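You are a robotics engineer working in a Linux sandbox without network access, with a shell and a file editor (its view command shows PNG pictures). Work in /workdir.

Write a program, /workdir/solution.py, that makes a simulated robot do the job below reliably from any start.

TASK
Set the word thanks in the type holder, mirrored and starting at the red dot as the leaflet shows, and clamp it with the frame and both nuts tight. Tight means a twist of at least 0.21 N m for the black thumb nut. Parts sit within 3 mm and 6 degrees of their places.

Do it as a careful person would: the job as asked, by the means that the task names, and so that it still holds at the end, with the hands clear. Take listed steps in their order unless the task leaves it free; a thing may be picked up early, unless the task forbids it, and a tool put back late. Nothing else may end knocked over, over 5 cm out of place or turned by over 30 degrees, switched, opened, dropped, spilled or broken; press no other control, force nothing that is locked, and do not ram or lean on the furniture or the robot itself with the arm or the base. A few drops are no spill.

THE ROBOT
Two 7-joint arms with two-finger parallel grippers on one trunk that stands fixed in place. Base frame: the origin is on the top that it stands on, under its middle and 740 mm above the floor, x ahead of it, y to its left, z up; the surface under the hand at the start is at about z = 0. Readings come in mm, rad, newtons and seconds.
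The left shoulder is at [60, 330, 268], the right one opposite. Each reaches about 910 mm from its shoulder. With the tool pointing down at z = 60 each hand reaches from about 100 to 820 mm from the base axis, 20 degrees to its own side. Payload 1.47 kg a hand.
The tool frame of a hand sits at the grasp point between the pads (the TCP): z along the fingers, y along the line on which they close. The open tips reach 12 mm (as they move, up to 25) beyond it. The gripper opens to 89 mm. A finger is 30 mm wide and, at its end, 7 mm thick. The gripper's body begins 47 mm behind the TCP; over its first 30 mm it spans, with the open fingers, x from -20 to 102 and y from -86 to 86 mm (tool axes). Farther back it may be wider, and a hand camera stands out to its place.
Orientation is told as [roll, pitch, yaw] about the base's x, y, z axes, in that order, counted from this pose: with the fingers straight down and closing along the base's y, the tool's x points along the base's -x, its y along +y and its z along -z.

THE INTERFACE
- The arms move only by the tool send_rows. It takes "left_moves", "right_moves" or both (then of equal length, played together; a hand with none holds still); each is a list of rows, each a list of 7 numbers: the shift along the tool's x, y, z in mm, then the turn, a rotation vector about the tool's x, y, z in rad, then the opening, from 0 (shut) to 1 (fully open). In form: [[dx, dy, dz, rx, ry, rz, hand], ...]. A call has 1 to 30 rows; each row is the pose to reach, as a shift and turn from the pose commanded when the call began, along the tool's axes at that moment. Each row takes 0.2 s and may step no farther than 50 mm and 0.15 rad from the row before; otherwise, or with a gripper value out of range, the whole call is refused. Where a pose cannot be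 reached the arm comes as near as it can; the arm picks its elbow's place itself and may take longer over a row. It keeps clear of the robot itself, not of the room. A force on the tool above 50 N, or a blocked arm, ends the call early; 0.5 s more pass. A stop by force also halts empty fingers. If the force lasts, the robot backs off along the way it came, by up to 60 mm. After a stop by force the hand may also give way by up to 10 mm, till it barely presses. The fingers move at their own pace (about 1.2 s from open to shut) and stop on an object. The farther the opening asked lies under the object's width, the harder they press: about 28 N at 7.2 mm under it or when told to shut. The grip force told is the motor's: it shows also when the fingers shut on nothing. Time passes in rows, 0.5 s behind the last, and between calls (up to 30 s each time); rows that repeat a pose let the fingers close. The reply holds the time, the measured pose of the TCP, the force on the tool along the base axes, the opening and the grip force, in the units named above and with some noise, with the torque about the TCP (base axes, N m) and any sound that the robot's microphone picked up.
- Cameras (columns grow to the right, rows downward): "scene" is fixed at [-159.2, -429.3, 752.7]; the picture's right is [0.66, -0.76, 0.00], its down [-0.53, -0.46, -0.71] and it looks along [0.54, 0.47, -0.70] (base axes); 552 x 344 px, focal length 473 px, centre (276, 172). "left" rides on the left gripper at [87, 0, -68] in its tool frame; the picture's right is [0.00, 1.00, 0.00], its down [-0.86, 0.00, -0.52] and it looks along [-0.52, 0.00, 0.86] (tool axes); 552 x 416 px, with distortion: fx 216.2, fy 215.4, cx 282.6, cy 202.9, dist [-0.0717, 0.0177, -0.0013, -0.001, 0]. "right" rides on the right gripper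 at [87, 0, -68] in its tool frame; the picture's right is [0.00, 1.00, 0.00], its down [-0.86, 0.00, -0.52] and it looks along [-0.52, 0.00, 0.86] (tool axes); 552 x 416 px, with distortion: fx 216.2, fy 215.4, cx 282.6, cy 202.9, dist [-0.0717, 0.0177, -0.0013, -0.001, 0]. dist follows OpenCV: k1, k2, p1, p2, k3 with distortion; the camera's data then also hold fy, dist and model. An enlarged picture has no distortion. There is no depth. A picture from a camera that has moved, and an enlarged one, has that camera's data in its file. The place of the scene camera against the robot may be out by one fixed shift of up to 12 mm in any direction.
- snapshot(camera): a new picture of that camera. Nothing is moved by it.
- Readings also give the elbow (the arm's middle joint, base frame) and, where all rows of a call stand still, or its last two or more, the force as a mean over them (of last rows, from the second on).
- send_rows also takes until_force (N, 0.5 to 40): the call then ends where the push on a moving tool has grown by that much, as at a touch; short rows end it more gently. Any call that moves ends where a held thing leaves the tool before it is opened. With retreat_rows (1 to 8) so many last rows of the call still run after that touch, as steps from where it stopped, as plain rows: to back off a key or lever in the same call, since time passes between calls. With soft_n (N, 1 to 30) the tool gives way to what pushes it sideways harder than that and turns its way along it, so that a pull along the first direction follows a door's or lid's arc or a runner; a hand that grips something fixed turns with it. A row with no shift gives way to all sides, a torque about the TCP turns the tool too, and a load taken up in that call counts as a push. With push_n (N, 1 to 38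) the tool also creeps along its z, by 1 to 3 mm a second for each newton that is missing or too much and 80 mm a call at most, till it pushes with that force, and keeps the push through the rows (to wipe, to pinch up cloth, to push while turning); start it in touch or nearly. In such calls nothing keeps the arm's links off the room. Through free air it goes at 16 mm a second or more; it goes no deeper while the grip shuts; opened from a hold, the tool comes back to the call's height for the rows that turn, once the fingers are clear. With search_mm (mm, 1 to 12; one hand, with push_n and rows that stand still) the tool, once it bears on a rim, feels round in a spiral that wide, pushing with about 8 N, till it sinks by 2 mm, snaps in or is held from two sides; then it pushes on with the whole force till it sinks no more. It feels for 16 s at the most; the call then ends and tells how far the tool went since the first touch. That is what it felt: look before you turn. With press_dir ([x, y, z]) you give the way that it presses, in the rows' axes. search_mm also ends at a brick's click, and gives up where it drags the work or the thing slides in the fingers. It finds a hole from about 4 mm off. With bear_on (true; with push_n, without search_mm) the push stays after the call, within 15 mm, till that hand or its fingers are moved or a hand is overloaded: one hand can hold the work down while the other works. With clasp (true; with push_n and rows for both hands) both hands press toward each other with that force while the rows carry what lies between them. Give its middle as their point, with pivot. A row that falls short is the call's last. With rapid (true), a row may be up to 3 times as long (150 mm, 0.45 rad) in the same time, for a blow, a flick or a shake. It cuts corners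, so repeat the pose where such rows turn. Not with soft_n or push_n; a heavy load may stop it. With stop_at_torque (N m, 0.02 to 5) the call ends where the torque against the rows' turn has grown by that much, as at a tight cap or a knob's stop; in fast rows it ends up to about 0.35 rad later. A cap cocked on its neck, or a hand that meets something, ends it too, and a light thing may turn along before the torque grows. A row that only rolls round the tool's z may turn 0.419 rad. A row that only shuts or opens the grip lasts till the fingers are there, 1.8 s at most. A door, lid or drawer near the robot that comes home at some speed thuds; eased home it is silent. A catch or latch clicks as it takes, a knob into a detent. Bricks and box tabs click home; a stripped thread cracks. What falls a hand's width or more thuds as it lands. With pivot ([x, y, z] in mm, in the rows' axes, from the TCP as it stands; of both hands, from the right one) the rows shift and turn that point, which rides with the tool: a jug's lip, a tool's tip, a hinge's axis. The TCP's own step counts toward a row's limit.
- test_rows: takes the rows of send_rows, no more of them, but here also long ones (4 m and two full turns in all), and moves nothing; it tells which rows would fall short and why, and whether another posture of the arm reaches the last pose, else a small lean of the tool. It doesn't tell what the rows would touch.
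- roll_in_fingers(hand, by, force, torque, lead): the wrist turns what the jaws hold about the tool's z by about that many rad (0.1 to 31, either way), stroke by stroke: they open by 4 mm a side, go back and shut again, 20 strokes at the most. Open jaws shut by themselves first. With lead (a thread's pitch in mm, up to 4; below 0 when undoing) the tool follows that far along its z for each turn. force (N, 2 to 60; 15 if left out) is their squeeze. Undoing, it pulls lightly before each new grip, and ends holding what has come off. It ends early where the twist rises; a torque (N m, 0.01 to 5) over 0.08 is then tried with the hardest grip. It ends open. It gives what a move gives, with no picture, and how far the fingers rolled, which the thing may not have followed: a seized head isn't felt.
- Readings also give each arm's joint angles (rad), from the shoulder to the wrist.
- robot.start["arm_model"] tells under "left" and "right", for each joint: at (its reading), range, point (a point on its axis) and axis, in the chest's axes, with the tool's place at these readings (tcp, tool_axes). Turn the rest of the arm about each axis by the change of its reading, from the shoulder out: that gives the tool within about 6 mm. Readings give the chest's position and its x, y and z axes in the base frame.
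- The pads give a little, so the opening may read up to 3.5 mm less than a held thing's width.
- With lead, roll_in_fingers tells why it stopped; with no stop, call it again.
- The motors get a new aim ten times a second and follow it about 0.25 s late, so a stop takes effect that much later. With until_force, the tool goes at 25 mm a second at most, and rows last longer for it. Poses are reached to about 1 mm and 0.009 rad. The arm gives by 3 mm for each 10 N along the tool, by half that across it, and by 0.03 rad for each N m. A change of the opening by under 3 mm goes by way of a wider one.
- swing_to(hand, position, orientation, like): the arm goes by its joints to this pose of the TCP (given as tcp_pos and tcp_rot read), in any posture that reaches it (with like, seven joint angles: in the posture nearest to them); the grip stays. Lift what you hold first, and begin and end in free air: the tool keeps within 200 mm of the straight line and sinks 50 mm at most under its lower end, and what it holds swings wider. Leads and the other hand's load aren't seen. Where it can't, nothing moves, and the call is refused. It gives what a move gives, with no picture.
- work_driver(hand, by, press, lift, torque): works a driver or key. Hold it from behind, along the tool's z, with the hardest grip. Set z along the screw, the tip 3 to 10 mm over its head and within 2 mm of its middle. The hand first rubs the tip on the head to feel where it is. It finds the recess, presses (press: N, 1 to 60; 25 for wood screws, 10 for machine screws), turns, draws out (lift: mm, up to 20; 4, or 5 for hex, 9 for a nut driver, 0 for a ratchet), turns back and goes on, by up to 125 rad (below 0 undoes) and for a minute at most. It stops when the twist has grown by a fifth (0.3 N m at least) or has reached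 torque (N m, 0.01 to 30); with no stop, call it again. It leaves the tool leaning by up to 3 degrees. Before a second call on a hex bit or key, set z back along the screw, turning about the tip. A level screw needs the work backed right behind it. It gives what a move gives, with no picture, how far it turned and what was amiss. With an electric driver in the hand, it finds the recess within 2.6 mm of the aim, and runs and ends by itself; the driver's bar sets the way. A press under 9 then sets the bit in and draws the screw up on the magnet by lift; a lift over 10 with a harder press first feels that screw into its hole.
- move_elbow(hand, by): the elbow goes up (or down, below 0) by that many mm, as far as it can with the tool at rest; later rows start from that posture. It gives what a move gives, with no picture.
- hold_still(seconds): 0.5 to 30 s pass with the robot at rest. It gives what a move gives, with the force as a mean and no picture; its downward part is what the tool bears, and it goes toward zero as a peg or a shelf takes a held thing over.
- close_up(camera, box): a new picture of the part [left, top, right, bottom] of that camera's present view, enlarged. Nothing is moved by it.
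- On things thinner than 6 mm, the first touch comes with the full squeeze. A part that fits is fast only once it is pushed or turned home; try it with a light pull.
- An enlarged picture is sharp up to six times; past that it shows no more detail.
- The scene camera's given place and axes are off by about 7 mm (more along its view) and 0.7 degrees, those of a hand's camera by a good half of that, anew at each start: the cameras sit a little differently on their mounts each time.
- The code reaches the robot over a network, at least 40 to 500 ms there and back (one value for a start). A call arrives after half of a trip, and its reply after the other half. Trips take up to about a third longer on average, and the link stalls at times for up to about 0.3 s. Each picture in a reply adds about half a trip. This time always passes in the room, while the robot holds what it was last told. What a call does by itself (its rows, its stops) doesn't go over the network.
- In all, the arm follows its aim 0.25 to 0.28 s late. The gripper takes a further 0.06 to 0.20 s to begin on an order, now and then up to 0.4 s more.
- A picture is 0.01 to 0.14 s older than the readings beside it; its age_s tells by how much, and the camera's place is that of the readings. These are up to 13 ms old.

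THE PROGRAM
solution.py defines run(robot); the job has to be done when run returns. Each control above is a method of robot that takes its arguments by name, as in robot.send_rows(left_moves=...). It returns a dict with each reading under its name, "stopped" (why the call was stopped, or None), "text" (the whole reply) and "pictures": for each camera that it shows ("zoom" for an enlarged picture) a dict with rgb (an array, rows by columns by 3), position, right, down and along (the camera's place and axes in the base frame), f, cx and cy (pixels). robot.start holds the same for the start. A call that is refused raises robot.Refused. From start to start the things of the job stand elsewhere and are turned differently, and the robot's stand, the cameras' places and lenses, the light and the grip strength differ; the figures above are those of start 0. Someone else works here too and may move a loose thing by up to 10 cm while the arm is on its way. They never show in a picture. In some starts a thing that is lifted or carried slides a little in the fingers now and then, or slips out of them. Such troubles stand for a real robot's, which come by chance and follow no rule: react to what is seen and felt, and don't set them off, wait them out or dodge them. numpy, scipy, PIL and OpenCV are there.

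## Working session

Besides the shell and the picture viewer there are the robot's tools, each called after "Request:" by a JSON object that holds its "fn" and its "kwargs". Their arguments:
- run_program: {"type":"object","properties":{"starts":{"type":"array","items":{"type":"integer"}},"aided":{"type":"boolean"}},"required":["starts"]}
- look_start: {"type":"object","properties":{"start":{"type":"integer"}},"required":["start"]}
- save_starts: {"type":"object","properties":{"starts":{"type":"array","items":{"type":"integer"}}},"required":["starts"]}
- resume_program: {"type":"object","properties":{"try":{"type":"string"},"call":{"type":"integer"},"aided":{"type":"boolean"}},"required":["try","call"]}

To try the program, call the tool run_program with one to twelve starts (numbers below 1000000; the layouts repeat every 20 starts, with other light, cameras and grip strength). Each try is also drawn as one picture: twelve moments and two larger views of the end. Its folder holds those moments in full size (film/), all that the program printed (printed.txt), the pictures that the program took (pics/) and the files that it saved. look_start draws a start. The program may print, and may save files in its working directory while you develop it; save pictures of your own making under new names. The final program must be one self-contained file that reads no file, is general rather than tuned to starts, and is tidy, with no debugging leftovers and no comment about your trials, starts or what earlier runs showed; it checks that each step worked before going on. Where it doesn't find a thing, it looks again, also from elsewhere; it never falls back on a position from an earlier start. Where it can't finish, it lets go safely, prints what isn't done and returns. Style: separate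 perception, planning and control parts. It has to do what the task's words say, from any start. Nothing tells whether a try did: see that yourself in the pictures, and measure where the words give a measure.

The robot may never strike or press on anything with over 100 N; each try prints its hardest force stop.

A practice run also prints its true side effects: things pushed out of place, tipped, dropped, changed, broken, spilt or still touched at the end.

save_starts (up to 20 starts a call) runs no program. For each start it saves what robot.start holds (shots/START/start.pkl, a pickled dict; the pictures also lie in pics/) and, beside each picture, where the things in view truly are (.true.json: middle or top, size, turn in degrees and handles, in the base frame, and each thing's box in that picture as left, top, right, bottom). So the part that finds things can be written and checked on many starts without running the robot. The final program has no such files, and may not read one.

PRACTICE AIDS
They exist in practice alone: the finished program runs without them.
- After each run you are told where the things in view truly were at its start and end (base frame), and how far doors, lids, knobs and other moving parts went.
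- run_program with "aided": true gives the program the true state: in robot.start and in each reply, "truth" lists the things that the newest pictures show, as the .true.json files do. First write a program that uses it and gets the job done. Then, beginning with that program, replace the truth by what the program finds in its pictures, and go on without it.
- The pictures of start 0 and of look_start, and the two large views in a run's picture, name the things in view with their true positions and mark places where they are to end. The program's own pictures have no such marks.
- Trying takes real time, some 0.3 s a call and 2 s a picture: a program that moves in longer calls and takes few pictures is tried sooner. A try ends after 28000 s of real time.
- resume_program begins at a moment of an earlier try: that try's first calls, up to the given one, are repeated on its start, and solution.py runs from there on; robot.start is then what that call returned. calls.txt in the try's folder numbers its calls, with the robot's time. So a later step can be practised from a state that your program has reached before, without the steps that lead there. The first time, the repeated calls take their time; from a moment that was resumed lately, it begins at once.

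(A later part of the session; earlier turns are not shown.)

```bash
cd /workdir; cat src/c_see.py
```

```text
# ======================================================================================
# Perception
# ======================================================================================

NOMINAL_MOUNT = shift(86.6, 0, -68.2) @ turn("y", -31.143) @ turn("z", 90)
MOUNT_SPREAD = np.array([10, 10, 10, 0.01, 0.01, 0.01])
EDGE_NOISE = 0.4  # mm per sample, made generous because neighbouring samples err alike
SURE, LIKELY = 0.78, 0.5  # scores
UPRIGHT = 40  # degrees of tilt at most
WORK_MIDDLE = (300, 0)
FREE = np.array([20, 20, 20, 0.5, 0.5, 0.5])
SAME_LEVEL = np.array([20, 20, 0.1, 0.001, 0.001, 0.5])


class Camera:
    """A hand camera's true place on its tool, and the offset of its reported poses."""

    def __init__(self, picture):
        self.lens = np.array([[picture["f"], 0, picture["cx"]],
                              [0, picture.get("fy", picture["f"]), picture["cy"]], [0, 0, 1]])
        self.distortion = np.array(picture.get("dist", np.zeros(5)), float)
        self.size = np.array(picture["rgb"].shape[1::-1])
        self.mount = NOMINAL_MOUNT
        self.offset = np.eye(4)
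        self.pairs = []

    def compare(self, reported, measured):
        """Takes in the tool's pose as a picture tells it and as the arm tells it."""
        self.pairs.append((reported, measured))
        axes = spin(np.mean([to_step(b @ inverse(a))[3:] for a, b in self.pairs], 0))
        self.offset = rigid(axes, np.mean([b[:3, 3] - axes @ a[:3, 3] for a, b in self.pairs], 0))

    def box(self, tool, points, margin):
        """The part of the plain picture that shows these points with a margin (mm)."""
        local = moved(inverse(tool @ self.mount), points)
        local[:, 2] = local[:, 2].clip(20)
        rays = at_height((local[:, :2] / local[:, 2:]).clip(-1.5, 1.5), 1)
        pixels = cv2.projectPoints(rays, np.zeros(3), np.zeros(3), self.lens, self.distortion)[0][:, 0]
        border = margin * self.lens[0, 0] / local[:, 2:]
        low = (pixels - border).min(0).clip(0, self.size - 40)
        high = (pixels + border).max(0).clip(low + 40, self.size)
        return [int(value) for value in (*low, *high)]


class View:
    """An enlarged picture of a hand camera."""

    def __init__(self, picture, camera, gap):
        self.camera, self.gap = camera, gap
        self.focal, self.centre = picture["f"], np.array([picture["cx"], picture["cy"]])
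        axes = Rotation.from_matrix(np.transpose([picture[key] for key in ("right", "down", "along")]))
        self.reported_tool = rigid(axes.as_matrix(), picture["position"]) @ inverse(NOMINAL_MOUNT)
        self.colours = cv2.GaussianBlur(picture["rgb"].astype(np.float32), (0, 0), 0.8)
        self.brightness = float(np.percentile(self.colours[::4, ::4, 0], 80))
        self.shades = np.log(self.colours + 0.15 * self.brightness + 1)
        self.size = np.array(self.colours.shape[1::-1])

    @property
    def tool(self):
        return self.camera.offset @ self.reported_tool

    @property
    def pose(self):
        return self.tool @ self.camera.mount

    @property
    def eye(self):
        return self.pose[:3, 3]

    def pixels(self, points):
        local = moved(inverse(self.pose), points)
        return local[..., :2] / local[..., 2:].clip(1) * self.focal + self.centre

    def inside(self, pixels):
        return ((pixels > 3) & (pixels < self.size - 4)).all(-1)

    def shows(self, points, others=(), margin=0.5):
        """Which points lie in the picture, hidden neither by the hand nor by other parts."""
        seen, eye = self.inside(self.pixels(points)), self.eye
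        for part in (Part(gripper_shape(round(self.gap)), self.tool), *others):
            seen &= ~part.hides(points, eye, margin)
        return seen


def sample(image, pixels):
    pixels = pixels.astype(np.float32)
    return cv2.remap(image, pixels[..., 0], pixels[..., 1], cv2.INTER_LINEAR, borderMode=cv2.BORDER_REPLICATE)


def ramp(values, zero, one):
    return np.clip((values - zero) / (one - zero), 0, 1)


def likeness(colour, rgb, brightness):
    """From 0 to 1, how much pixels look like one of the parts' colours."""
    red, green, blue = np.moveaxis(rgb + 2.0, -1, 0)
    if colour == "brass":
        glare = ramp(red / min(brightness, 220), 1.0, 1.1)
        return np.maximum(glare, ramp(blue / red, 0.58, 0.38) * ramp(green / red, 0.35, 0.5))
    if colour == "black":
        return ramp(np.maximum(red, blue) / brightness, 0.8, 0.6) * ramp(blue / red, 0.35, 0.48)
    if colour == "cream":
        return ramp(red / brightness, 0.25, 0.45) * ramp(blue / red, 0.3, 0.42)
    if colour == "blue":
        return ramp(blue / red, 1.05, 1.25)
    if colour == "red":
        return ramp(green / red, 0.72, 0.55) * ramp(blue / green, 0.6, 0.8)
    return ramp(blue / red, 0.7, 0.85) * ramp(blue / red, 1.45, 1.25)


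def colour_score(view, part, others=()):
    """The share of a part's visible skin that has its colours."""
    if not part.shape.dabs:
        return 1.0
    eye, values = view.eye, [np.zeros(1)]
    for colour, places, normal in part.shape.dabs:
        points = moved(part.pose, places)
        if unit(eye - points.mean(0)) @ part.pose[:3, :3] @ normal > 0.3:
            points = points[view.shows(points, others) & ~part.hides(points, eye, -0.1)]
            if len(points):
                values.append(likeness(colour, sample(view.colours, view.pixels(points)[None])[0], view.brightness))
    return float(np.concatenate(values).mean())


def facing_edges(part, eye):
    """Places, directions and weights of the edges that a part shows to an eye (own frame)."""
    edges, eye = part.shape.edges, moved(inverse(part.pose), eye)
    places, along, outward = edges[:, :3], edges[:, 3:6], edges[:, 6:9]
    across = np.cross(along, unit(places - eye))
    weights, across = length(across), unit(across)
    agreement = (across * outward).sum(1)
    outline = abs(agreement) > np.where(edges[:, 10] > 0, 0.707, 0.96)
    weights = weights * np.where(outline, 1, edges[:, 10])
    for solid in part.shape.solids:
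        weights[solid.hides(places, eye, -0.03)] = 0
    bulge = np.where(outline[:, None], across * np.sign(agreement)[:, None], outward)
    places = places + edges[:, 9:10] * (bulge - np.sqrt(2) * outward)
    keep = weights > 0.1
    return places[keep], along[keep], weights[keep]


class Matches:
    """For each visible edge sample of a part, the nearby edge in a view, as a plane of sight."""

    LEAST_CONTRAST = 0.02

    def __init__(self, view, part, others, reach):
        places, along, weights = facing_edges(part, view.eye)
        points = moved(part.pose, places)
        seen = view.shows(points, others) if part.shape.solids else view.inside(view.pixels(points))
        self.view, self.places, self.expected = view, places[seen], weights[seen]
        self.weights, self.planes, self.pixel = np.zeros(0), np.zeros((0, 3)), 1.0
        if not seen.any():
            return
        pixels = view.pixels(points[seen])
        tangents = unit(view.pixels(moved(part.pose, self.places + 0.1 * along[seen])) - pixels)
        normals = tangents[:, ::-1] * (1, -1)
        self.pixel = moved(inverse(view.pose), points[seen])[:, 2].mean() / view.focal
        offsets, contrast = self.strongest_steps(pixels, tangents, normals, max(2.0, reach / self.pixel))
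        rays = at_height((pixels + offsets[:, None] * normals - view.centre) / view.focal, 1)
        self.planes = unit(np.cross(rays, at_height(tangents, 0)))
        self.weights = self.expected * ramp(contrast, self.LEAST_CONTRAST, 2.5 * self.LEAST_CONTRAST)

    def strongest_steps(self, pixels, tangents, normals, reach):
        steps = 0.5 * np.arange(-int(2 * reach) - 2, int(2 * reach) + 3)
        lines = pixels[:, None] + steps[None, :, None] * normals[:, None]
        profiles = np.mean([sample(self.view.colours, lines + k * tangents[:, None]) for k in (-2, 0, 2)], 0)
        profiles /= profiles.mean(1, keepdims=True) + 0.15 * self.view.brightness + 1
        slopes = length(profiles[:, 2:] - profiles[:, :-2])
        before, here, after, steps = slopes[:, :-2], slopes[:, 1:-1], slopes[:, 2:], steps[2:-2]
        merit = np.sqrt(here) * (here > before) * (here >= after) * np.exp(-(steps / reach) ** 2)
        best = np.arange(len(pixels)), merit.argmax(1)
        bend = before[best] - 2 * here[best] + after[best] - 1e-9
        fraction = (0.5 * (before[best] - after[best]) / bend).clip(-1, 1)
        return steps[best[1]] + 0.5 * fraction, here[best] * (merit[best] > 0)

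    def misses(self, pose):
        """How far each sample lies off its plane, and how that changes with the pose."""
        relative = inverse(self.view.pose) @ pose
        planes = self.planes @ relative[:3, :3]
        return (moved(relative, self.places) * self.planes).sum(1), np.c_[planes, np.cross(self.places, planes)]

    def share(self, pose):
        """The share of the expected edges that is found in place."""
        close = ramp(abs(self.misses(pose)[0]) / max(0.3, self.pixel), 1.5, 0.8)
        return float(self.weights @ close / (self.expected.sum() + 3))


def align(start, sights, reaches, spread, others=()):
    """The pose near a start that lays the shape of each (view, shape) onto its edges."""
    pose, stiffness = start, (EDGE_NOISE / np.asarray(spread)) ** 2
    for reach in reaches:
        found = [Matches(view, Part(shape, pose), others, reach) for view, shape in sights]
        for _ in range(4):
            curvature, pull = np.diag(stiffness), stiffness * to_step(inverse(start) @ pose)
            for matches in found:
                misses, slopes = matches.misses(pose)
                scale = max(0.15, reach / 3, 0.5 * matches.pixel)
                weights = matches.weights / (1 + (misses / scale) ** 2) / max(1, 2.5 * matches.pixel) ** 2
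                curvature += slopes.T * weights @ slopes
                pull += slopes.T @ (weights * misses)
            pose = pose @ from_step(-np.linalg.solve(curvature, pull))
    return pose


def fit(part, views, reaches=(2, 1.5, 1.2, 0.7, 0.4), spread=FREE, others=()):
    return Part(part.shape, align(part.pose, [(view, part.shape) for view in views], reaches, spread, others))


def score(part, views, others=()):
    """From 0 to 1, how well a part's edges and colours agree with the views."""
    return float(np.mean([Matches(view, part, others, 0.6).share(part.pose) * colour_score(view, part, others)
                          for view in views]))


def edge_maps(view, centre, half, cell, bins):
    """For each direction, how strong an edge the view shows over a level square."""
    steps = np.arange(-half, half + 1) * cell
    pixels = view.pixels(grid(steps, steps, [0]) + centre).reshape(len(steps), len(steps), 2)
    blur = 0.4 * cell * view.focal / length(view.eye - centre)
    flat = sample(cv2.GaussianBlur(view.shades, (0, 0), blur), pixels)
    along_x, along_y = (cv2.Sobel(flat, -1, *order) / 8 for order in ((0, 1), (1, 0)))
    doubled = ((along_x + 1j * along_y) ** 2).sum(-1)
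    strength, phase = view.inside(pixels) * abs(doubled) / (abs(doubled) + 0.04 ** 2), np.angle(doubled)
    return np.float32([cv2.GaussianBlur(strength * (np.cos(phase - 2 * np.pi * k / bins).clip(0) ** 2 - 0.15),
                                        (0, 0), 0.8) for k in range(bins)])


def sweep(views, guesses, radius, cell, peaks=1):
    """Slides each guessed part over a level square; gives (merit, part) for its best places."""
    bins, slide = 12, int(radius / cell)
    centre = np.mean([guess.middle for guess in guesses], 0)
    stretch = np.clip(1.2 / unit(views[0].eye - centre)[2], 1.5, 4) if guesses[0].shape.radius < 30 else 1.5
    half = slide + int(stretch * guesses[0].shape.radius / cell) + 4
    windows = [np.lib.stride_tricks.sliding_window_view(edge_maps(view, centre, half, cell, bins),
                                                        (2 * slide + 1,) * 2, (1, 2)) for view in views]
    eyes, results = [view.eye for view in views], []
    for guess in guesses:
        merits = 0
        for eye, window in zip(eyes, windows):
            places, along, weights = (values[::2] for values in facing_edges(guess, eye))
            rays = moved(guess.pose, np.array([places, places + 0.1 * along])) - eye
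            spots, ahead = (rays * (centre[2] - eye[2]) / rays[..., 2:] + eye - centre)[..., :2]
            normal = np.arctan2(*(ahead - spots).T[::-1]) + np.pi / 2
            cells = (np.round(spots / cell).astype(int) + half - slide).clip(0, 2 * (half - slide))
            patches = window[np.round(normal / np.pi * bins).astype(int) % bins, cells[:, 0], cells[:, 1]]
            merits = merits + np.tensordot(np.float32(weights), patches, 1) / (weights.sum() + 10)
        for _ in range(peaks):
            row, column = np.unravel_index(merits.argmax(), merits.shape)
            results.append((float(merits.max()), guess.carried(shift((row - slide) * cell, (column - slide) * cell))))
            cv2.circle(merits, (int(column), int(row)), int(45 / cell), 0, -1)
    return results


def leaders(candidates, count):
    """The best of (merit, part), leaving out near copies."""
    chosen = []
    for _, part in sorted(candidates, key=lambda candidate: -candidate[0]):
        if not any(near(part.pose, other.pose, 8, 14) for other in chosen):
            chosen.append(part)
        if len(chosen) == count:
            break
    return chosen


def calibrate(finger_views):
    """Finds the camera's place on its tool from views of the fingers."""
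    view = finger_views[0]
    guesses = [Part(finger_outline(view.gap), shift(z=height) @ view.tool) for height in range(-12, 13, 2)]
    fingers = leaders(sweep([view], guesses, 16, 0.4), 1)[0]
    sights = [(view, finger_outline(view.gap)) for view in finger_views]
    view.camera.mount = inverse(align(fingers.pose, sights, (1, 1, 0.6, 0.4), MOUNT_SPREAD)) @ view.pose


def best_of(parts, views, others=()):
    """(score, part) for the part that agrees best with the views."""
    return max(((score(part, views, others), part) for part in parts), key=lambda pair: pair[0])


def find_board(views):
    guesses = [Part(BOARD, shift(*WORK_MIDDLE) @ turn("z", yaw)) for yaw in range(-12, 13)]
    return best_of([fit(part, views, (6, 4, 3, 2), SAME_LEVEL) for part in leaders(sweep(views, guesses, 220, 4), 3)],
                   views)


def spot_bars(views, shape, first):
    """Likely places of the holder or the frame in wide views, level with a first pose and within half a turn of it."""
    guesses = [Part(shape, shift(*WORK_MIDDLE) @ first @ yaw) for yaw in yaws(3, 180)]
    parts = [fit(part, views, (4, 3, 2), SAME_LEVEL) for part in leaders(sweep(views, guesses, 300, 3, 3), 8)]
    return sorted(parts, key=lambda part: -score(part, views))


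def top_view(view, height):
    """Points 2 mm apart at a height over the table, and their colours in a view."""
    points = grid(np.arange(0, 640, 2), np.arange(-640, 640, 2), [height]).reshape(320, 640, 3)
    return points, sample(np.uint8(view.colours), view.pixels(points))


def spot_blue_bars(view, known):
    """Level frames laid over the largest blue patches of a wide view."""
    points, flat = top_view(view, 25)
    blue = likeness("blue", flat, view.brightness) > 0.9
    blue[blue] = view.shows(points[blue], known, 4)
    blue = cv2.morphologyEx(np.uint8(blue), cv2.MORPH_OPEN, np.ones((3, 3)))
    patches = blue * cv2.connectedComponents(cv2.dilate(blue, np.ones((15, 15))))[1]
    for patch, size in Counter(patches[patches > 0]).most_common(2):
        middle, sides, yaw = cv2.minAreaRect(np.float32(points[patches == patch, :2]))
        if size > 300:
            yield Part(FRAME, shift(*middle, 25 - FRAME_HEIGHT) @ turn("z", yaw + 90 * np.argmax(sides)))


def spot_small_things(view, known):
    """Places where a wide view shows a spot that stands out from the surface round it."""
    points, flat = top_view(view, 18)
    ratio = np.log((flat + 12.0) / (cv2.medianBlur(flat, 51) + 12.0))
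    spots = (ratio[..., 2] < -0.6) | (ratio[..., 2] - ratio[..., 0] < -0.35)
    spots = cv2.morphologyEx(np.uint8(spots), cv2.MORPH_CLOSE, np.ones((5, 5)))
    spots[spots > 0] = view.shows(points[spots > 0], known, 4)
    share = cv2.GaussianBlur(np.float32(cv2.morphologyEx(spots, cv2.MORPH_OPEN, np.ones((5, 5)))), (0, 0), 5)
    peaks = (share == cv2.dilate(share, np.ones((15, 15)))) & (share > 0.2)
    return points[peaks][np.argsort(-share[peaks])]


def rested(shape, attitude, place, floor):
    """A part in an attitude with its middle over a place and its lowest corner on the floor."""
    pose = attitude @ shift(*-shape.middle)
    return Part(shape, shift(*place[:2], floor - Part(shape, pose).lowest) @ pose)


def upright_attitudes(shape):
    return yaws(10, 360 / shape.symmetry)


def fallen_attitudes(shape):
    if shape is NUT:
        return [yaw @ turn("x", 90) for yaw in yaws(10)] + [yaw @ turn("x", 180) for yaw in yaws(10, 30)]
    falls = [turn("y", 90), turn("x", 103), turn("x", 180), turn("y", -90), turn("x", -103)]
    return [yaw @ fall for fall in falls[:3 if shape.symmetry == 2 else 5] for yaw in yaws(10)]


def leaning_attitudes(shape):
    """The attitudes in which a part may lie on another or lean against it."""
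    rolls = np.arange(0, 181 if shape.symmetry > 1 else 360, 22.5)
    leans = [turn("x", roll) for roll in rolls]
    if shape is not NUT:
        leans += [lean for roll in rolls if roll % 180 for lean in (turn("y", roll), turn("y", 90) @ turn("z", roll))]
    return [yaw @ lean for lean in leans for yaw in yaws(12)]


def brink(board, place):
    """The point of the board's upper edge next to a place, with x pointing off the board."""
    sides = [board.pose @ turn("z", 90 * k) @ shift(BOARD_HALF[k % 2], 0, BOARD_TOP) for k in range(4)]
    side = max(sides, key=lambda side: moved(inverse(side), place)[0])
    return side @ shift(y=moved(inverse(side), place)[1])


def beyond_board(board, place):
    return moved(inverse(brink(board, place)), place)[0]


def tipped(part, board):
    """A part that stands level with the board's top, tipped over its edge down to the table."""
    hinge = brink(board, part.middle)
    points = moved(inverse(hinge) @ part.pose, part.shape.cloud)
    lean = np.degrees(np.arcsin(BOARD_TOP / points[points[:, 2] < 0.5, 0].max(initial=2 * BOARD_TOP)))
    return Part(part.shape, hinge @ turn("y", lean) @ inverse(hinge) @ part.pose)


def ways_to_rest(shape, attitude, place, board):
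    beyond = beyond_board(board, place)
    ways = [rested(shape, attitude, place, BOARD_TOP * (beyond < 5))]
    if -12 < beyond < 30:
        ways += [tipped(rested(shape, attitude, moved(brink(board, place), (out, 0, 0)), BOARD_TOP), board)
                 for out in (1, 9)]
    return ways


def best_match(views, guesses, radius, others=(), spread=FREE):
    """(score, part) for the best of the guesses after sliding and fitting them."""
    cell = min(1.0, 0.5 + guesses[0].shape.radius / 100)
    parts = leaders(sweep(views, guesses, radius, cell), 3 + len(guesses) // 200)
    parts = [fit(part, views, spread=spread, others=others) for part in parts]
    if guesses[0].shape is FRAME:  # few edges tell its place along its length
        parts += [fit(Part(FRAME, parts[0].pose @ shift(x)), views, (1, 0.7, 0.4), spread, others)
                  for x in range(-5, 6)]
    return best_of(parts, views, others)


def turned_about(part, degrees):
    """The part turned about its own z by each of the angles."""
    return [Part(part.shape, part.pose @ turn("z", yaw)) for yaw in degrees]


def settle_holder(views, rough, board, others=()):
    """(score, part) for the holder near a rough place: on the board, on the table or leaning."""
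    def rests(part):
        level = Part(part.shape, shift(*part.middle[:2], BOARD_TOP) @ heading(part.pose))
        drift = (level.middle - tipped(level, board).middle)[:2]
        return [level, tipped(level.carried(shift(*drift)), board), level.carried(shift(z=-BOARD_TOP))]

    found, beyond = [], [beyond_board(board, place) for place in (rough.middle, *rough.corners)]
    for way in np.flatnonzero([beyond[0] < 15, beyond[0] > -15, min(beyond) > -15]):
        part = best_match(views, turned_about(rests(rough)[way], np.arange(-4, 5)), 10, others, SAME_LEVEL)[1]
        found.append(fit(rests(part)[way], views, (1.2, 0.7, 0.4), SAME_LEVEL, others))
    return best_of(found, views, others)


def seen_in_fingers(view, load):
    """(score, part) for a held part, in the tool's frame. A slide counts only where it fits clearly better."""
    def merit(part):
        step = (part.middle - held.middle) @ view.tool[:3, :3]
        change = length(step) + apart(part.pose, held.pose)[1] / 3
        return score(part, [view]) - abs(step[1]) / 10 - 0.08 * ramp(change, 2, 4)

    def slid(roll):
        slides = [shift(z=15) @ turn("y", roll * 22 / load.shape.radius) @ shift(z=sag - 15) for sag in (0, 4, 8)]
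        return best_match([view], [square.carried(view.tool @ slide) for slide in slides], 8, spread=between_pads)[1]

    square = max(load.twins(), key=lambda twin: abs(twin.pose[1, 1]))
    held = square.carried(view.tool)
    between_pads = np.r_[FREE[:3], np.where(abs(square.pose[1, :3]) > 0.9, FREE[3:], 0.003)]
    starts = [part.carried(shift(*depth * unit(part.middle - view.eye)))
              for part in (held, max(map(slid, range(-32, 33, 8)), key=merit)) for depth in range(-8, 9, 2)]
    part = max((fit(start, [view], (1, 0.7, 0.4), between_pads) for start in starts), key=merit)
    return merit(part), most_like(load.pose, part.carried(inverse(view.tool)).twins())


def dot_redness(view, holder):
    """How red the view is where the holder's dot should be."""
    points = moved(holder.pose, grid(np.arange(-2.5, 3), np.arange(-2.5, 3), [0]) + RED_DOT)
    return float(likeness("red", sample(view.colours, view.pixels(points)[None]), view.brightness).mean())


def right_way_round(view, part):
    """A nut and its overturned double have the same outline; the rim of the collar tells them apart."""
    facing = unit(view.eye - part.middle) @ part.pose[:3, 2]
    if part.shape is not NUT or abs(facing) < 0.6:
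        return part
    double = fit(Part(NUT, part.pose @ shift(z=NUT_HEIGHT + COLLAR_HEIGHT) @ turn("x", 180)), [view])
    top_first, collar_first = (part, double) if facing > 0 else (double, part)
    return collar_first if score(Part(COLLAR, collar_first.pose), [view]) > 0.4 else top_first


def grounded(part, eye, supports):
    """One view tells depth and tilt poorly. So a nearly level part is levelled, and a part is slid
    along the line of sight until it rests on a support or the table; None where it nowhere does."""
    sight = part.middle - eye
    steepest = max((sign * axis for axis in part.pose[:3, :3].T for sign in (1, -1)), key=itemgetter(2))
    if angle(steepest, UP) < 200 / part.shape.radius:
        part = part.carried(rigid(spin(np.cross(steepest, UP)), part.middle) @ shift(*-part.middle))
    shares = np.linspace(-1, 1, 101) * (4 / length(sight) if part.shape is FRAME else 0.05)
    sunk = np.array([clearance(part.carried(shift(*share * sight)), supports) < 0 for share in shares])
    contacts = shares[1:][sunk[1:] > sunk[:-1]]
    return part.carried(shift(*min(contacts, key=abs) * sight)) if len(contacts) else None


def small_guesses(place, eye, scene):
    """Rounds of guesses for a type or nut: upright, fallen, and then in any attitude on other things."""
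    shapes = scene.unaccounted()
    for attitudes in (upright_attitudes, fallen_attitudes):
        yield [[way for attitude in attitudes(shape) for way in ways_to_rest(shape, attitude, place, scene.board)]
               for shape in shapes]
    spots = [eye + (place - eye) * (height - eye[2]) / (place - eye)[2] for height in (22, 46, 70)]
    yield [[Part(shape, shift(*spot) @ attitude @ shift(*-shape.middle)) for attitude in leaning_attitudes(shape)]
           for shape in shapes[:3] for spot in spots]


def frame_guesses(rough):
    """Rounds of guesses for the frame: much like a rough pose, and then leaning in any way."""
    yield [[guess.carried(shift(z=rise)) for guess in turned_about(rough, range(-3, 4)) for rise in (-5, 0, 5)]]
    leans = grid(np.arange(-9, 10, 3), np.arange(-12, 13, 4), np.arange(-70, 71, 14))
    yield [[Part(FRAME, shift(*rough.middle[:2], height) @ heading(rough.pose) @ turn("z", yaw) @ turn("y", pitch)
                 @ turn("x", roll)) for yaw, pitch, roll in leans] for height in (15, 30, 45)]


def recognise(view, rounds, scene):
    """(score, part) for the best match among rounds of guesses; it stops after a round with a sure one."""
    found = []
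    for rank, groups in enumerate(rounds):
        for guesses in groups:
            quality, part = best_match([view], guesses, 18, scene.things())
            part = right_way_round(view, part)
            resting = grounded(part, view.eye, [scene.board, *scene.fixtures, *scene.things()])
            found.append((quality - 0.02 * rank ** 2 - 0.15 * (not resting), resting or part))
        if max(found, key=itemgetter(0))[0] > SURE - 0.06 * rank:
            break
    return max(found, key=itemgetter(0))


class Scene:
    """What is known of the things on the table."""

    def __init__(self, shoulders):
        self.stand = Part(stand_shape(shoulders), np.eye(4))
        self.board = None
        self.holder = None  # with all that has been set in it
        self.seated = {}  # for each filled seat, the part in the holder's frame
        self.loose = []

    @property
    def fixtures(self):
        return [self.stand] + ([Part(SURROUNDINGS, self.board.pose)] if self.board else [])

    def things(self, but=None):
        return [part for part in (self.holder, *self.loose) if part not in (None, but)]

    def forget(self, part):
        self.loose = [other for other in self.loose if other is not part]

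    def replace(self, part, new):
        self.forget(part)
        self.loose.append(new)
        return new

    def assembly(self, but=None):
        """The holder with what has been set in its seats."""
        parts = [part for seat, part in self.seated.items() if seat is not but]
        return Part(joined("holder", [Part(HOLDER, np.eye(4)), *parts]), self.holder.pose)

    def fill(self, seat, part):
        self.seated[seat] = part.carried(inverse(self.holder.pose))
        self.holder = self.assembly()

    def doubt(self, seat):
        """Takes a seat as empty until it has been looked at again."""
        del self.seated[seat]
        self.holder = self.assembly()

    def count(self, shapes):
        return sum(part.shape in shapes for part in (*self.loose, *self.seated))

    def unaccounted(self):
        """The small shapes that a newly seen thing may have. Only an upright letter is surely read."""
        read = [part.shape for part in (*self.loose, *self.seated) if tilt(part.pose) < UPRIGHT]
        return [NUT] * (self.count([NUT]) < 2) + [shape for shape in TYPES.values() if shape not in read]

    def contents(self):
        """The types and nuts in the holder."""
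        return [part.carried(self.holder.pose) for part in self.seated.values() if part.shape is not FRAME]
```

```bash
cd /workdir; cat src/d_arm.py src/f_hand.py
```

```text
# ======================================================================================
# Planning: the arms
# ======================================================================================

def chain(start, end, radii):
    """Balls (centre and radius) along a line."""
    return np.c_[np.linspace(start, end, len(radii)), radii]


def ball_room(first, second):
    return (length(first[:, None, :3] - second[:, :3]) - first[:, 3:] - second[:, 3]).min()


class Arm:
    """The kinematics of one arm."""

    HAND_BALLS = np.array([(0, 0, -255, 46), (0, 0, -205, 46), (0, 0, -155, 48), (0, 0, -115, 56), (12, 0, -70, 56),
                           (0, -30, -30, 35), (0, 30, -30, 35), (0, -12, 14, 29), (0, 12, 14, 29), (91, 0, -80, 27)])

    def __init__(self, model, chest):
        self.zero = np.array(model["at"])
        self.points = moved(chest, model["point"])
        self.axes = unit(np.array(model["axis"]) @ chest[:3, :3].T)
        self.tool = chest @ rigid(np.transpose(model["tool_axes"]), model["tcp"])
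        self.shoulder = self.points[0]

    def forward(self, joints):
        """The tool's pose, and each joint's place and axis."""
        axes, origin = np.eye(3), np.zeros(3)
        places, directions = np.empty((7, 3)), np.empty((7, 3))
        for i, (point, axis) in enumerate(zip(self.points, self.axes)):
            places[i], directions[i] = axes @ point + origin, axes @ axis
            axes = axes @ spin(axis * (joints[i] - self.zero[i]))
            origin = places[i] - axes @ point
        return rigid(axes, origin) @ self.tool, places, directions

    def first_guess(self, goal):
        reach = moved(goal, (0, 0, -250)) - self.shoulder
        joints = np.array([np.arctan2(reach[1], reach[0]) * self.axes[0, 2], 0, 0, 2, 0, 1.2, 0])
        pose, _, directions = self.forward(joints)
        joints[6] = np.arctan2(np.cross(pose[:3, 0], goal[:3, 0]) @ directions[6],
                               pose[:3, 0] @ goal[:3, 0])
        return joints

    def solve(self, goal, seed=None):
        """Joint angles that reach a pose, with the elbow up or else from a seed; or None."""
        joints, free = (self.first_guess(goal), [0, 1, 3, 4, 5, 6]) if seed is None else (seed.copy(), [*range(7)])
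        for _ in range(40):
            pose, places, directions = self.forward(joints)
            twist = cv2.Rodrigues(goal[:3, :3] @ pose[:3, :3].T)[0].ravel()
            error = np.r_[(goal[:3, 3] - pose[:3, 3]) / 300, twist]
            if length(error) < 0.004:
                if seed is None:
                    joints[[4, 6]] = (joints[[4, 6]] + np.pi) % (2 * np.pi) - np.pi
                return joints
            slopes = np.c_[np.cross(directions, pose[:3, 3] - places) / 300, directions][free]
            step = slopes @ np.linalg.solve(slopes.T @ slopes + 1e-3 * np.eye(6), error)
            joints[free] += step * min(1, 0.35 / abs(step).max())
        return None

    def sway(self, joints):
        """How far the elbow leans out of the upright plane through the shoulder and the wrist."""
        shoulder, _, _, elbow, _, wrist, _ = self.forward(joints)[1]
        return abs((elbow - shoulder) @ unit(np.cross(wrist - shoulder, UP)))

    def righting(self, tool, joints):
        """Postures, close to each other, that lead from one with a leaning elbow to the upright one."""
        upright = self.solve(tool) if self.sway(joints) > 40 else None
        if upright is None or abs(upright - joints)[3:].max() > 1.5:
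            return []
        seeds = np.linspace(joints, upright, int(abs(upright - joints).max() / 0.3) + 2)[1:]
        postures = (self.solve(tool, seed) for seed in seeds)
        return list(itertools.takewhile(lambda posture: posture is not None, postures))

    def balls(self, joints):
        """Balls round the column and shoulder, the upper arm, the forearm and the hand, as wide as
        the room that the robot keeps from itself."""
        tool, (shoulder, _, _, elbow, _, wrist, _), axes = self.forward(joints)
        knuckle = wrist + 1.45 * (moved(tool, (0, 0, -250)) - wrist)
        return (np.r_[chain(shoulder * (1, 1, 0) + (14, 0, 0), shoulder, [60] * 9),
                      chain(shoulder - 71 * axes[1], shoulder + 71 * axes[1], [72] * 5)],
                chain(shoulder, elbow, [70] * 6),
                np.r_[chain(elbow, wrist, (75, 55, 48, 46, 42, 50)),
                      chain(wrist - 35 * axes[5], wrist + 35 * axes[5], (42, 42))],
                np.r_[np.c_[moved(tool, self.HAND_BALLS[:, :3]), self.HAND_BALLS[:, 3]], [(*knuckle, 43)]])

    def rooms(self, joints, obstacles, other_arm):
        """How far the forearm is from the obstacles, and the arm from its column and the other arm's balls."""
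        column, upper, forearm, hand = self.balls(joints)
        return np.array([min((obstacle.distance(forearm[:, :3]) - forearm[:, 3]).min() for obstacle in obstacles),
                         min(ball_room(np.r_[forearm, hand], column),
                             ball_room(np.r_[upper, forearm, hand], np.vstack(other_arm)))])

    @staticmethod
    def strain(joints):
        """0 for an easy posture, rising toward the joints' ends; infinite beyond them."""
        excess = np.array([(joints[3] - 2.7) / 0.4, (0.9 - joints[3]) / 0.4,
                           (abs(joints[4]) - 1.2) / 1.2, (0.45 - joints[5]) / 0.35,
                           (abs(joints[6]) - 2.3) / 0.6]).clip(0)
        return np.inf if excess.max() > 1 else float(excess @ excess)


# ======================================================================================
# Control: one hand
# ======================================================================================

def paced(poses, stride):
    """The way along poses, without the first, in steps of a stride (mm and degrees) at most."""
    way = []
    for start, end in zip(poses, poses[1:]):
        steps = int(max(np.array(apart(start, end)) / (stride, min(8, stride)))) + 1
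        way += [between(start, end, (step + 1) / steps) for step in range(steps)]
    return way


class Hand:
    """Moves one arm by rows, keeps track of its commanded pose and takes its pictures."""

    MOST_ROWS = 30

    def __init__(self, robot, side):
        start = robot.start
        self.robot, self.side, self.reading = robot, side, start
        self.arm = Arm(start["arm_model"][side], rigid(np.transpose(start["chest axes"]), start["chest position"]))
        self.sign = float(np.sign(self.arm.shoulder[1]))
        self.camera = Camera(start["pictures"][side])
        self.aim, self.opening, self.settled = self.pose, self.gap, False
        self.load = None  # the held part, in the tool's frame
        self.source = None  # the pose at which that part was taken

    def value(self, name):
        return self.reading[f"{self.side}_{name}"]

    @property
    def pose(self):
        return rigid(Rotation.from_euler("xyz", self.value("tcp_rot")).as_matrix(), self.value("tcp_pos")) @ DOWN

    @property
    def gap(self):
        return self.value("finger_gap")

    @property
    def joints(self):
        return np.array(self.value("joint angles"))

    @property
    def touching(self):
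        return length(np.array(self.value("force"))) > 7

    @property
    def bodies(self):
        """The hand and its load, in the tool's frame."""
        return [Part(hand_shape(round(self.gap)), np.eye(4))] + [self.load] * bool(self.load)

    @property
    def grip(self):
        return Grip(inverse(self.load.pose), self.gap)

    def note(self, reply, aim):
        """Takes in the reply to a move; tells why the move ended early, or None."""
        self.reading, self.settled = reply, False
        short = "out of reach" in reply["text"] and not near(self.pose, aim, 2, 1)
        reason = reply["stopped"] or ("out of reach" if short else None)
        self.aim = self.pose if reason else aim
        if self.load and (self.gap < max(1, self.opening + 3) or "left the tool" in reply["text"]):
            lost, self.load = self.load, None
            raise Setback(f"the {lost.shape.name} has slipped out of the fingers")
        return reason

    def insist(self, reason):
        if reason:
            raise Setback(f"the {self.side} hand's move ended early ({reason})")

    def send(self, poses, **options):
        """Plays one row for each pose; tells why that ended early, or None."""
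        share = float(np.clip(self.opening / FULL_GAP, 0, 1))
        for first in range(0, len(poses), self.MOST_ROWS):
            batch = poses[first:first + self.MOST_ROWS]
            rows = [[*to_step(inverse(self.aim) @ pose).tolist(), share] for pose in batch]
            reason = self.note(self.robot.send_rows(**{f"{self.side}_moves": rows}, **options), batch[-1])
            if reason:
                return reason
        return None

    def swing(self, goal, joints):
        """Goes by the joints to a pose, in the given posture."""
        orientation = Rotation.from_matrix((goal @ DOWN)[:3, :3]).as_euler("xyz")
        self.insist(self.note(self.robot.swing_to(hand=self.side, position=goal[:3, 3].tolist(),
                                                  orientation=orientation.tolist(), like=joints.tolist()), goal))

    def right_elbow(self):
        """Rows let the elbow wander sideways, where it may meet the room. Short swings bring it back."""
        with suppress(self.robot.Refused):
            for joints in self.arm.righting(self.aim, self.joints):
                self.swing(self.aim, joints)

    def follow(self, poses, stride):
        """Goes along poses in short legs, and back over a leg on which the arm has come to touch something."""
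        way, was_clear = [self.aim, *paced([self.aim, *poses], stride)], False
        for first in range(0, len(way) - 1, 8):
            leg = way[first:first + 9]
            reason = self.send(leg[1:])
            clear = "leant on" not in self.reading["text"]
            if was_clear and not clear:
                self.move(leg[0], stride)
                reason = "the arm touched something"
            self.insist(reason)
            self.right_elbow()
            was_clear = clear

    def move(self, goal, stride=30.0):
        if not near(self.aim, goal, 0.05, 0.05):
            self.insist(self.send(paced([self.aim, goal], stride)))

    def feel(self, goal, force, stride=2.0):
        """Moves gently toward a goal; tells whether a touch ended that early."""
        return self.send(paced([self.aim, goal], stride), until_force=force) is not None

    def press(self, poses, force, normal, **options):
        """Plays rows while pressing on a surface with the given normal."""
        self.send(poses, push_n=force, press_dir=(-normal @ self.aim[:3, :3]).tolist(), **options)
        self.aim = self.pose

    def screw(self, axis, degrees, torque, stride):
        """Turns the tool down a thread that points along an axis; tells whether the twist has reached the torque."""
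        inward = -axis @ self.aim[:3, :3]
        goal = self.aim @ rigid(spin(np.radians(degrees) * inward), THREAD_PITCH * degrees / 360 * inward)
        preload = min(0.0, float(axis @ self.value("wrist_torque")))
        reason = self.send(paced([self.aim, goal], stride), stop_at_torque=torque - preload)
        if reason and "torque" not in reason:
            self.insist(reason)
        return bool(reason)

    def trim(self, goal, tolerance=0.4, lever=30.0):
        """Corrects the command until the measured pose is the goal, or something is in the way."""
        for _ in range(5):
            self.rest()
            error = to_step(inverse(self.pose) @ goal)
            if self.touching or max(length(error[:2]), abs(error[2]) / 2, lever * abs(error[5])) < tolerance:
                break
            self.move(self.aim @ from_step(0.8 * error))

    def set_gap(self, gap):
        if abs(self.opening - gap) > 2.5:
            self.opening = gap
            self.send([self.aim])

    def rest(self):
        if not self.settled:
            self.note(self.robot.hold_still(seconds=0.5), self.aim)
            self.settled = True

    def view(self, box):
        reply = self.robot.close_up(camera=self.side, box=box)
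        view = View(reply["pictures"]["zoom"], self.camera, self.gap)
        self.camera.compare(view.reported_tool, self.pose)
        return view

    def look(self, points, margin):
        """An enlarged picture round the points."""
        self.rest()
        return self.view(self.camera.box(self.pose, points, margin))

    def overview(self):
        self.rest()
        return self.view([0, 0, *map(int, self.camera.size)])
```

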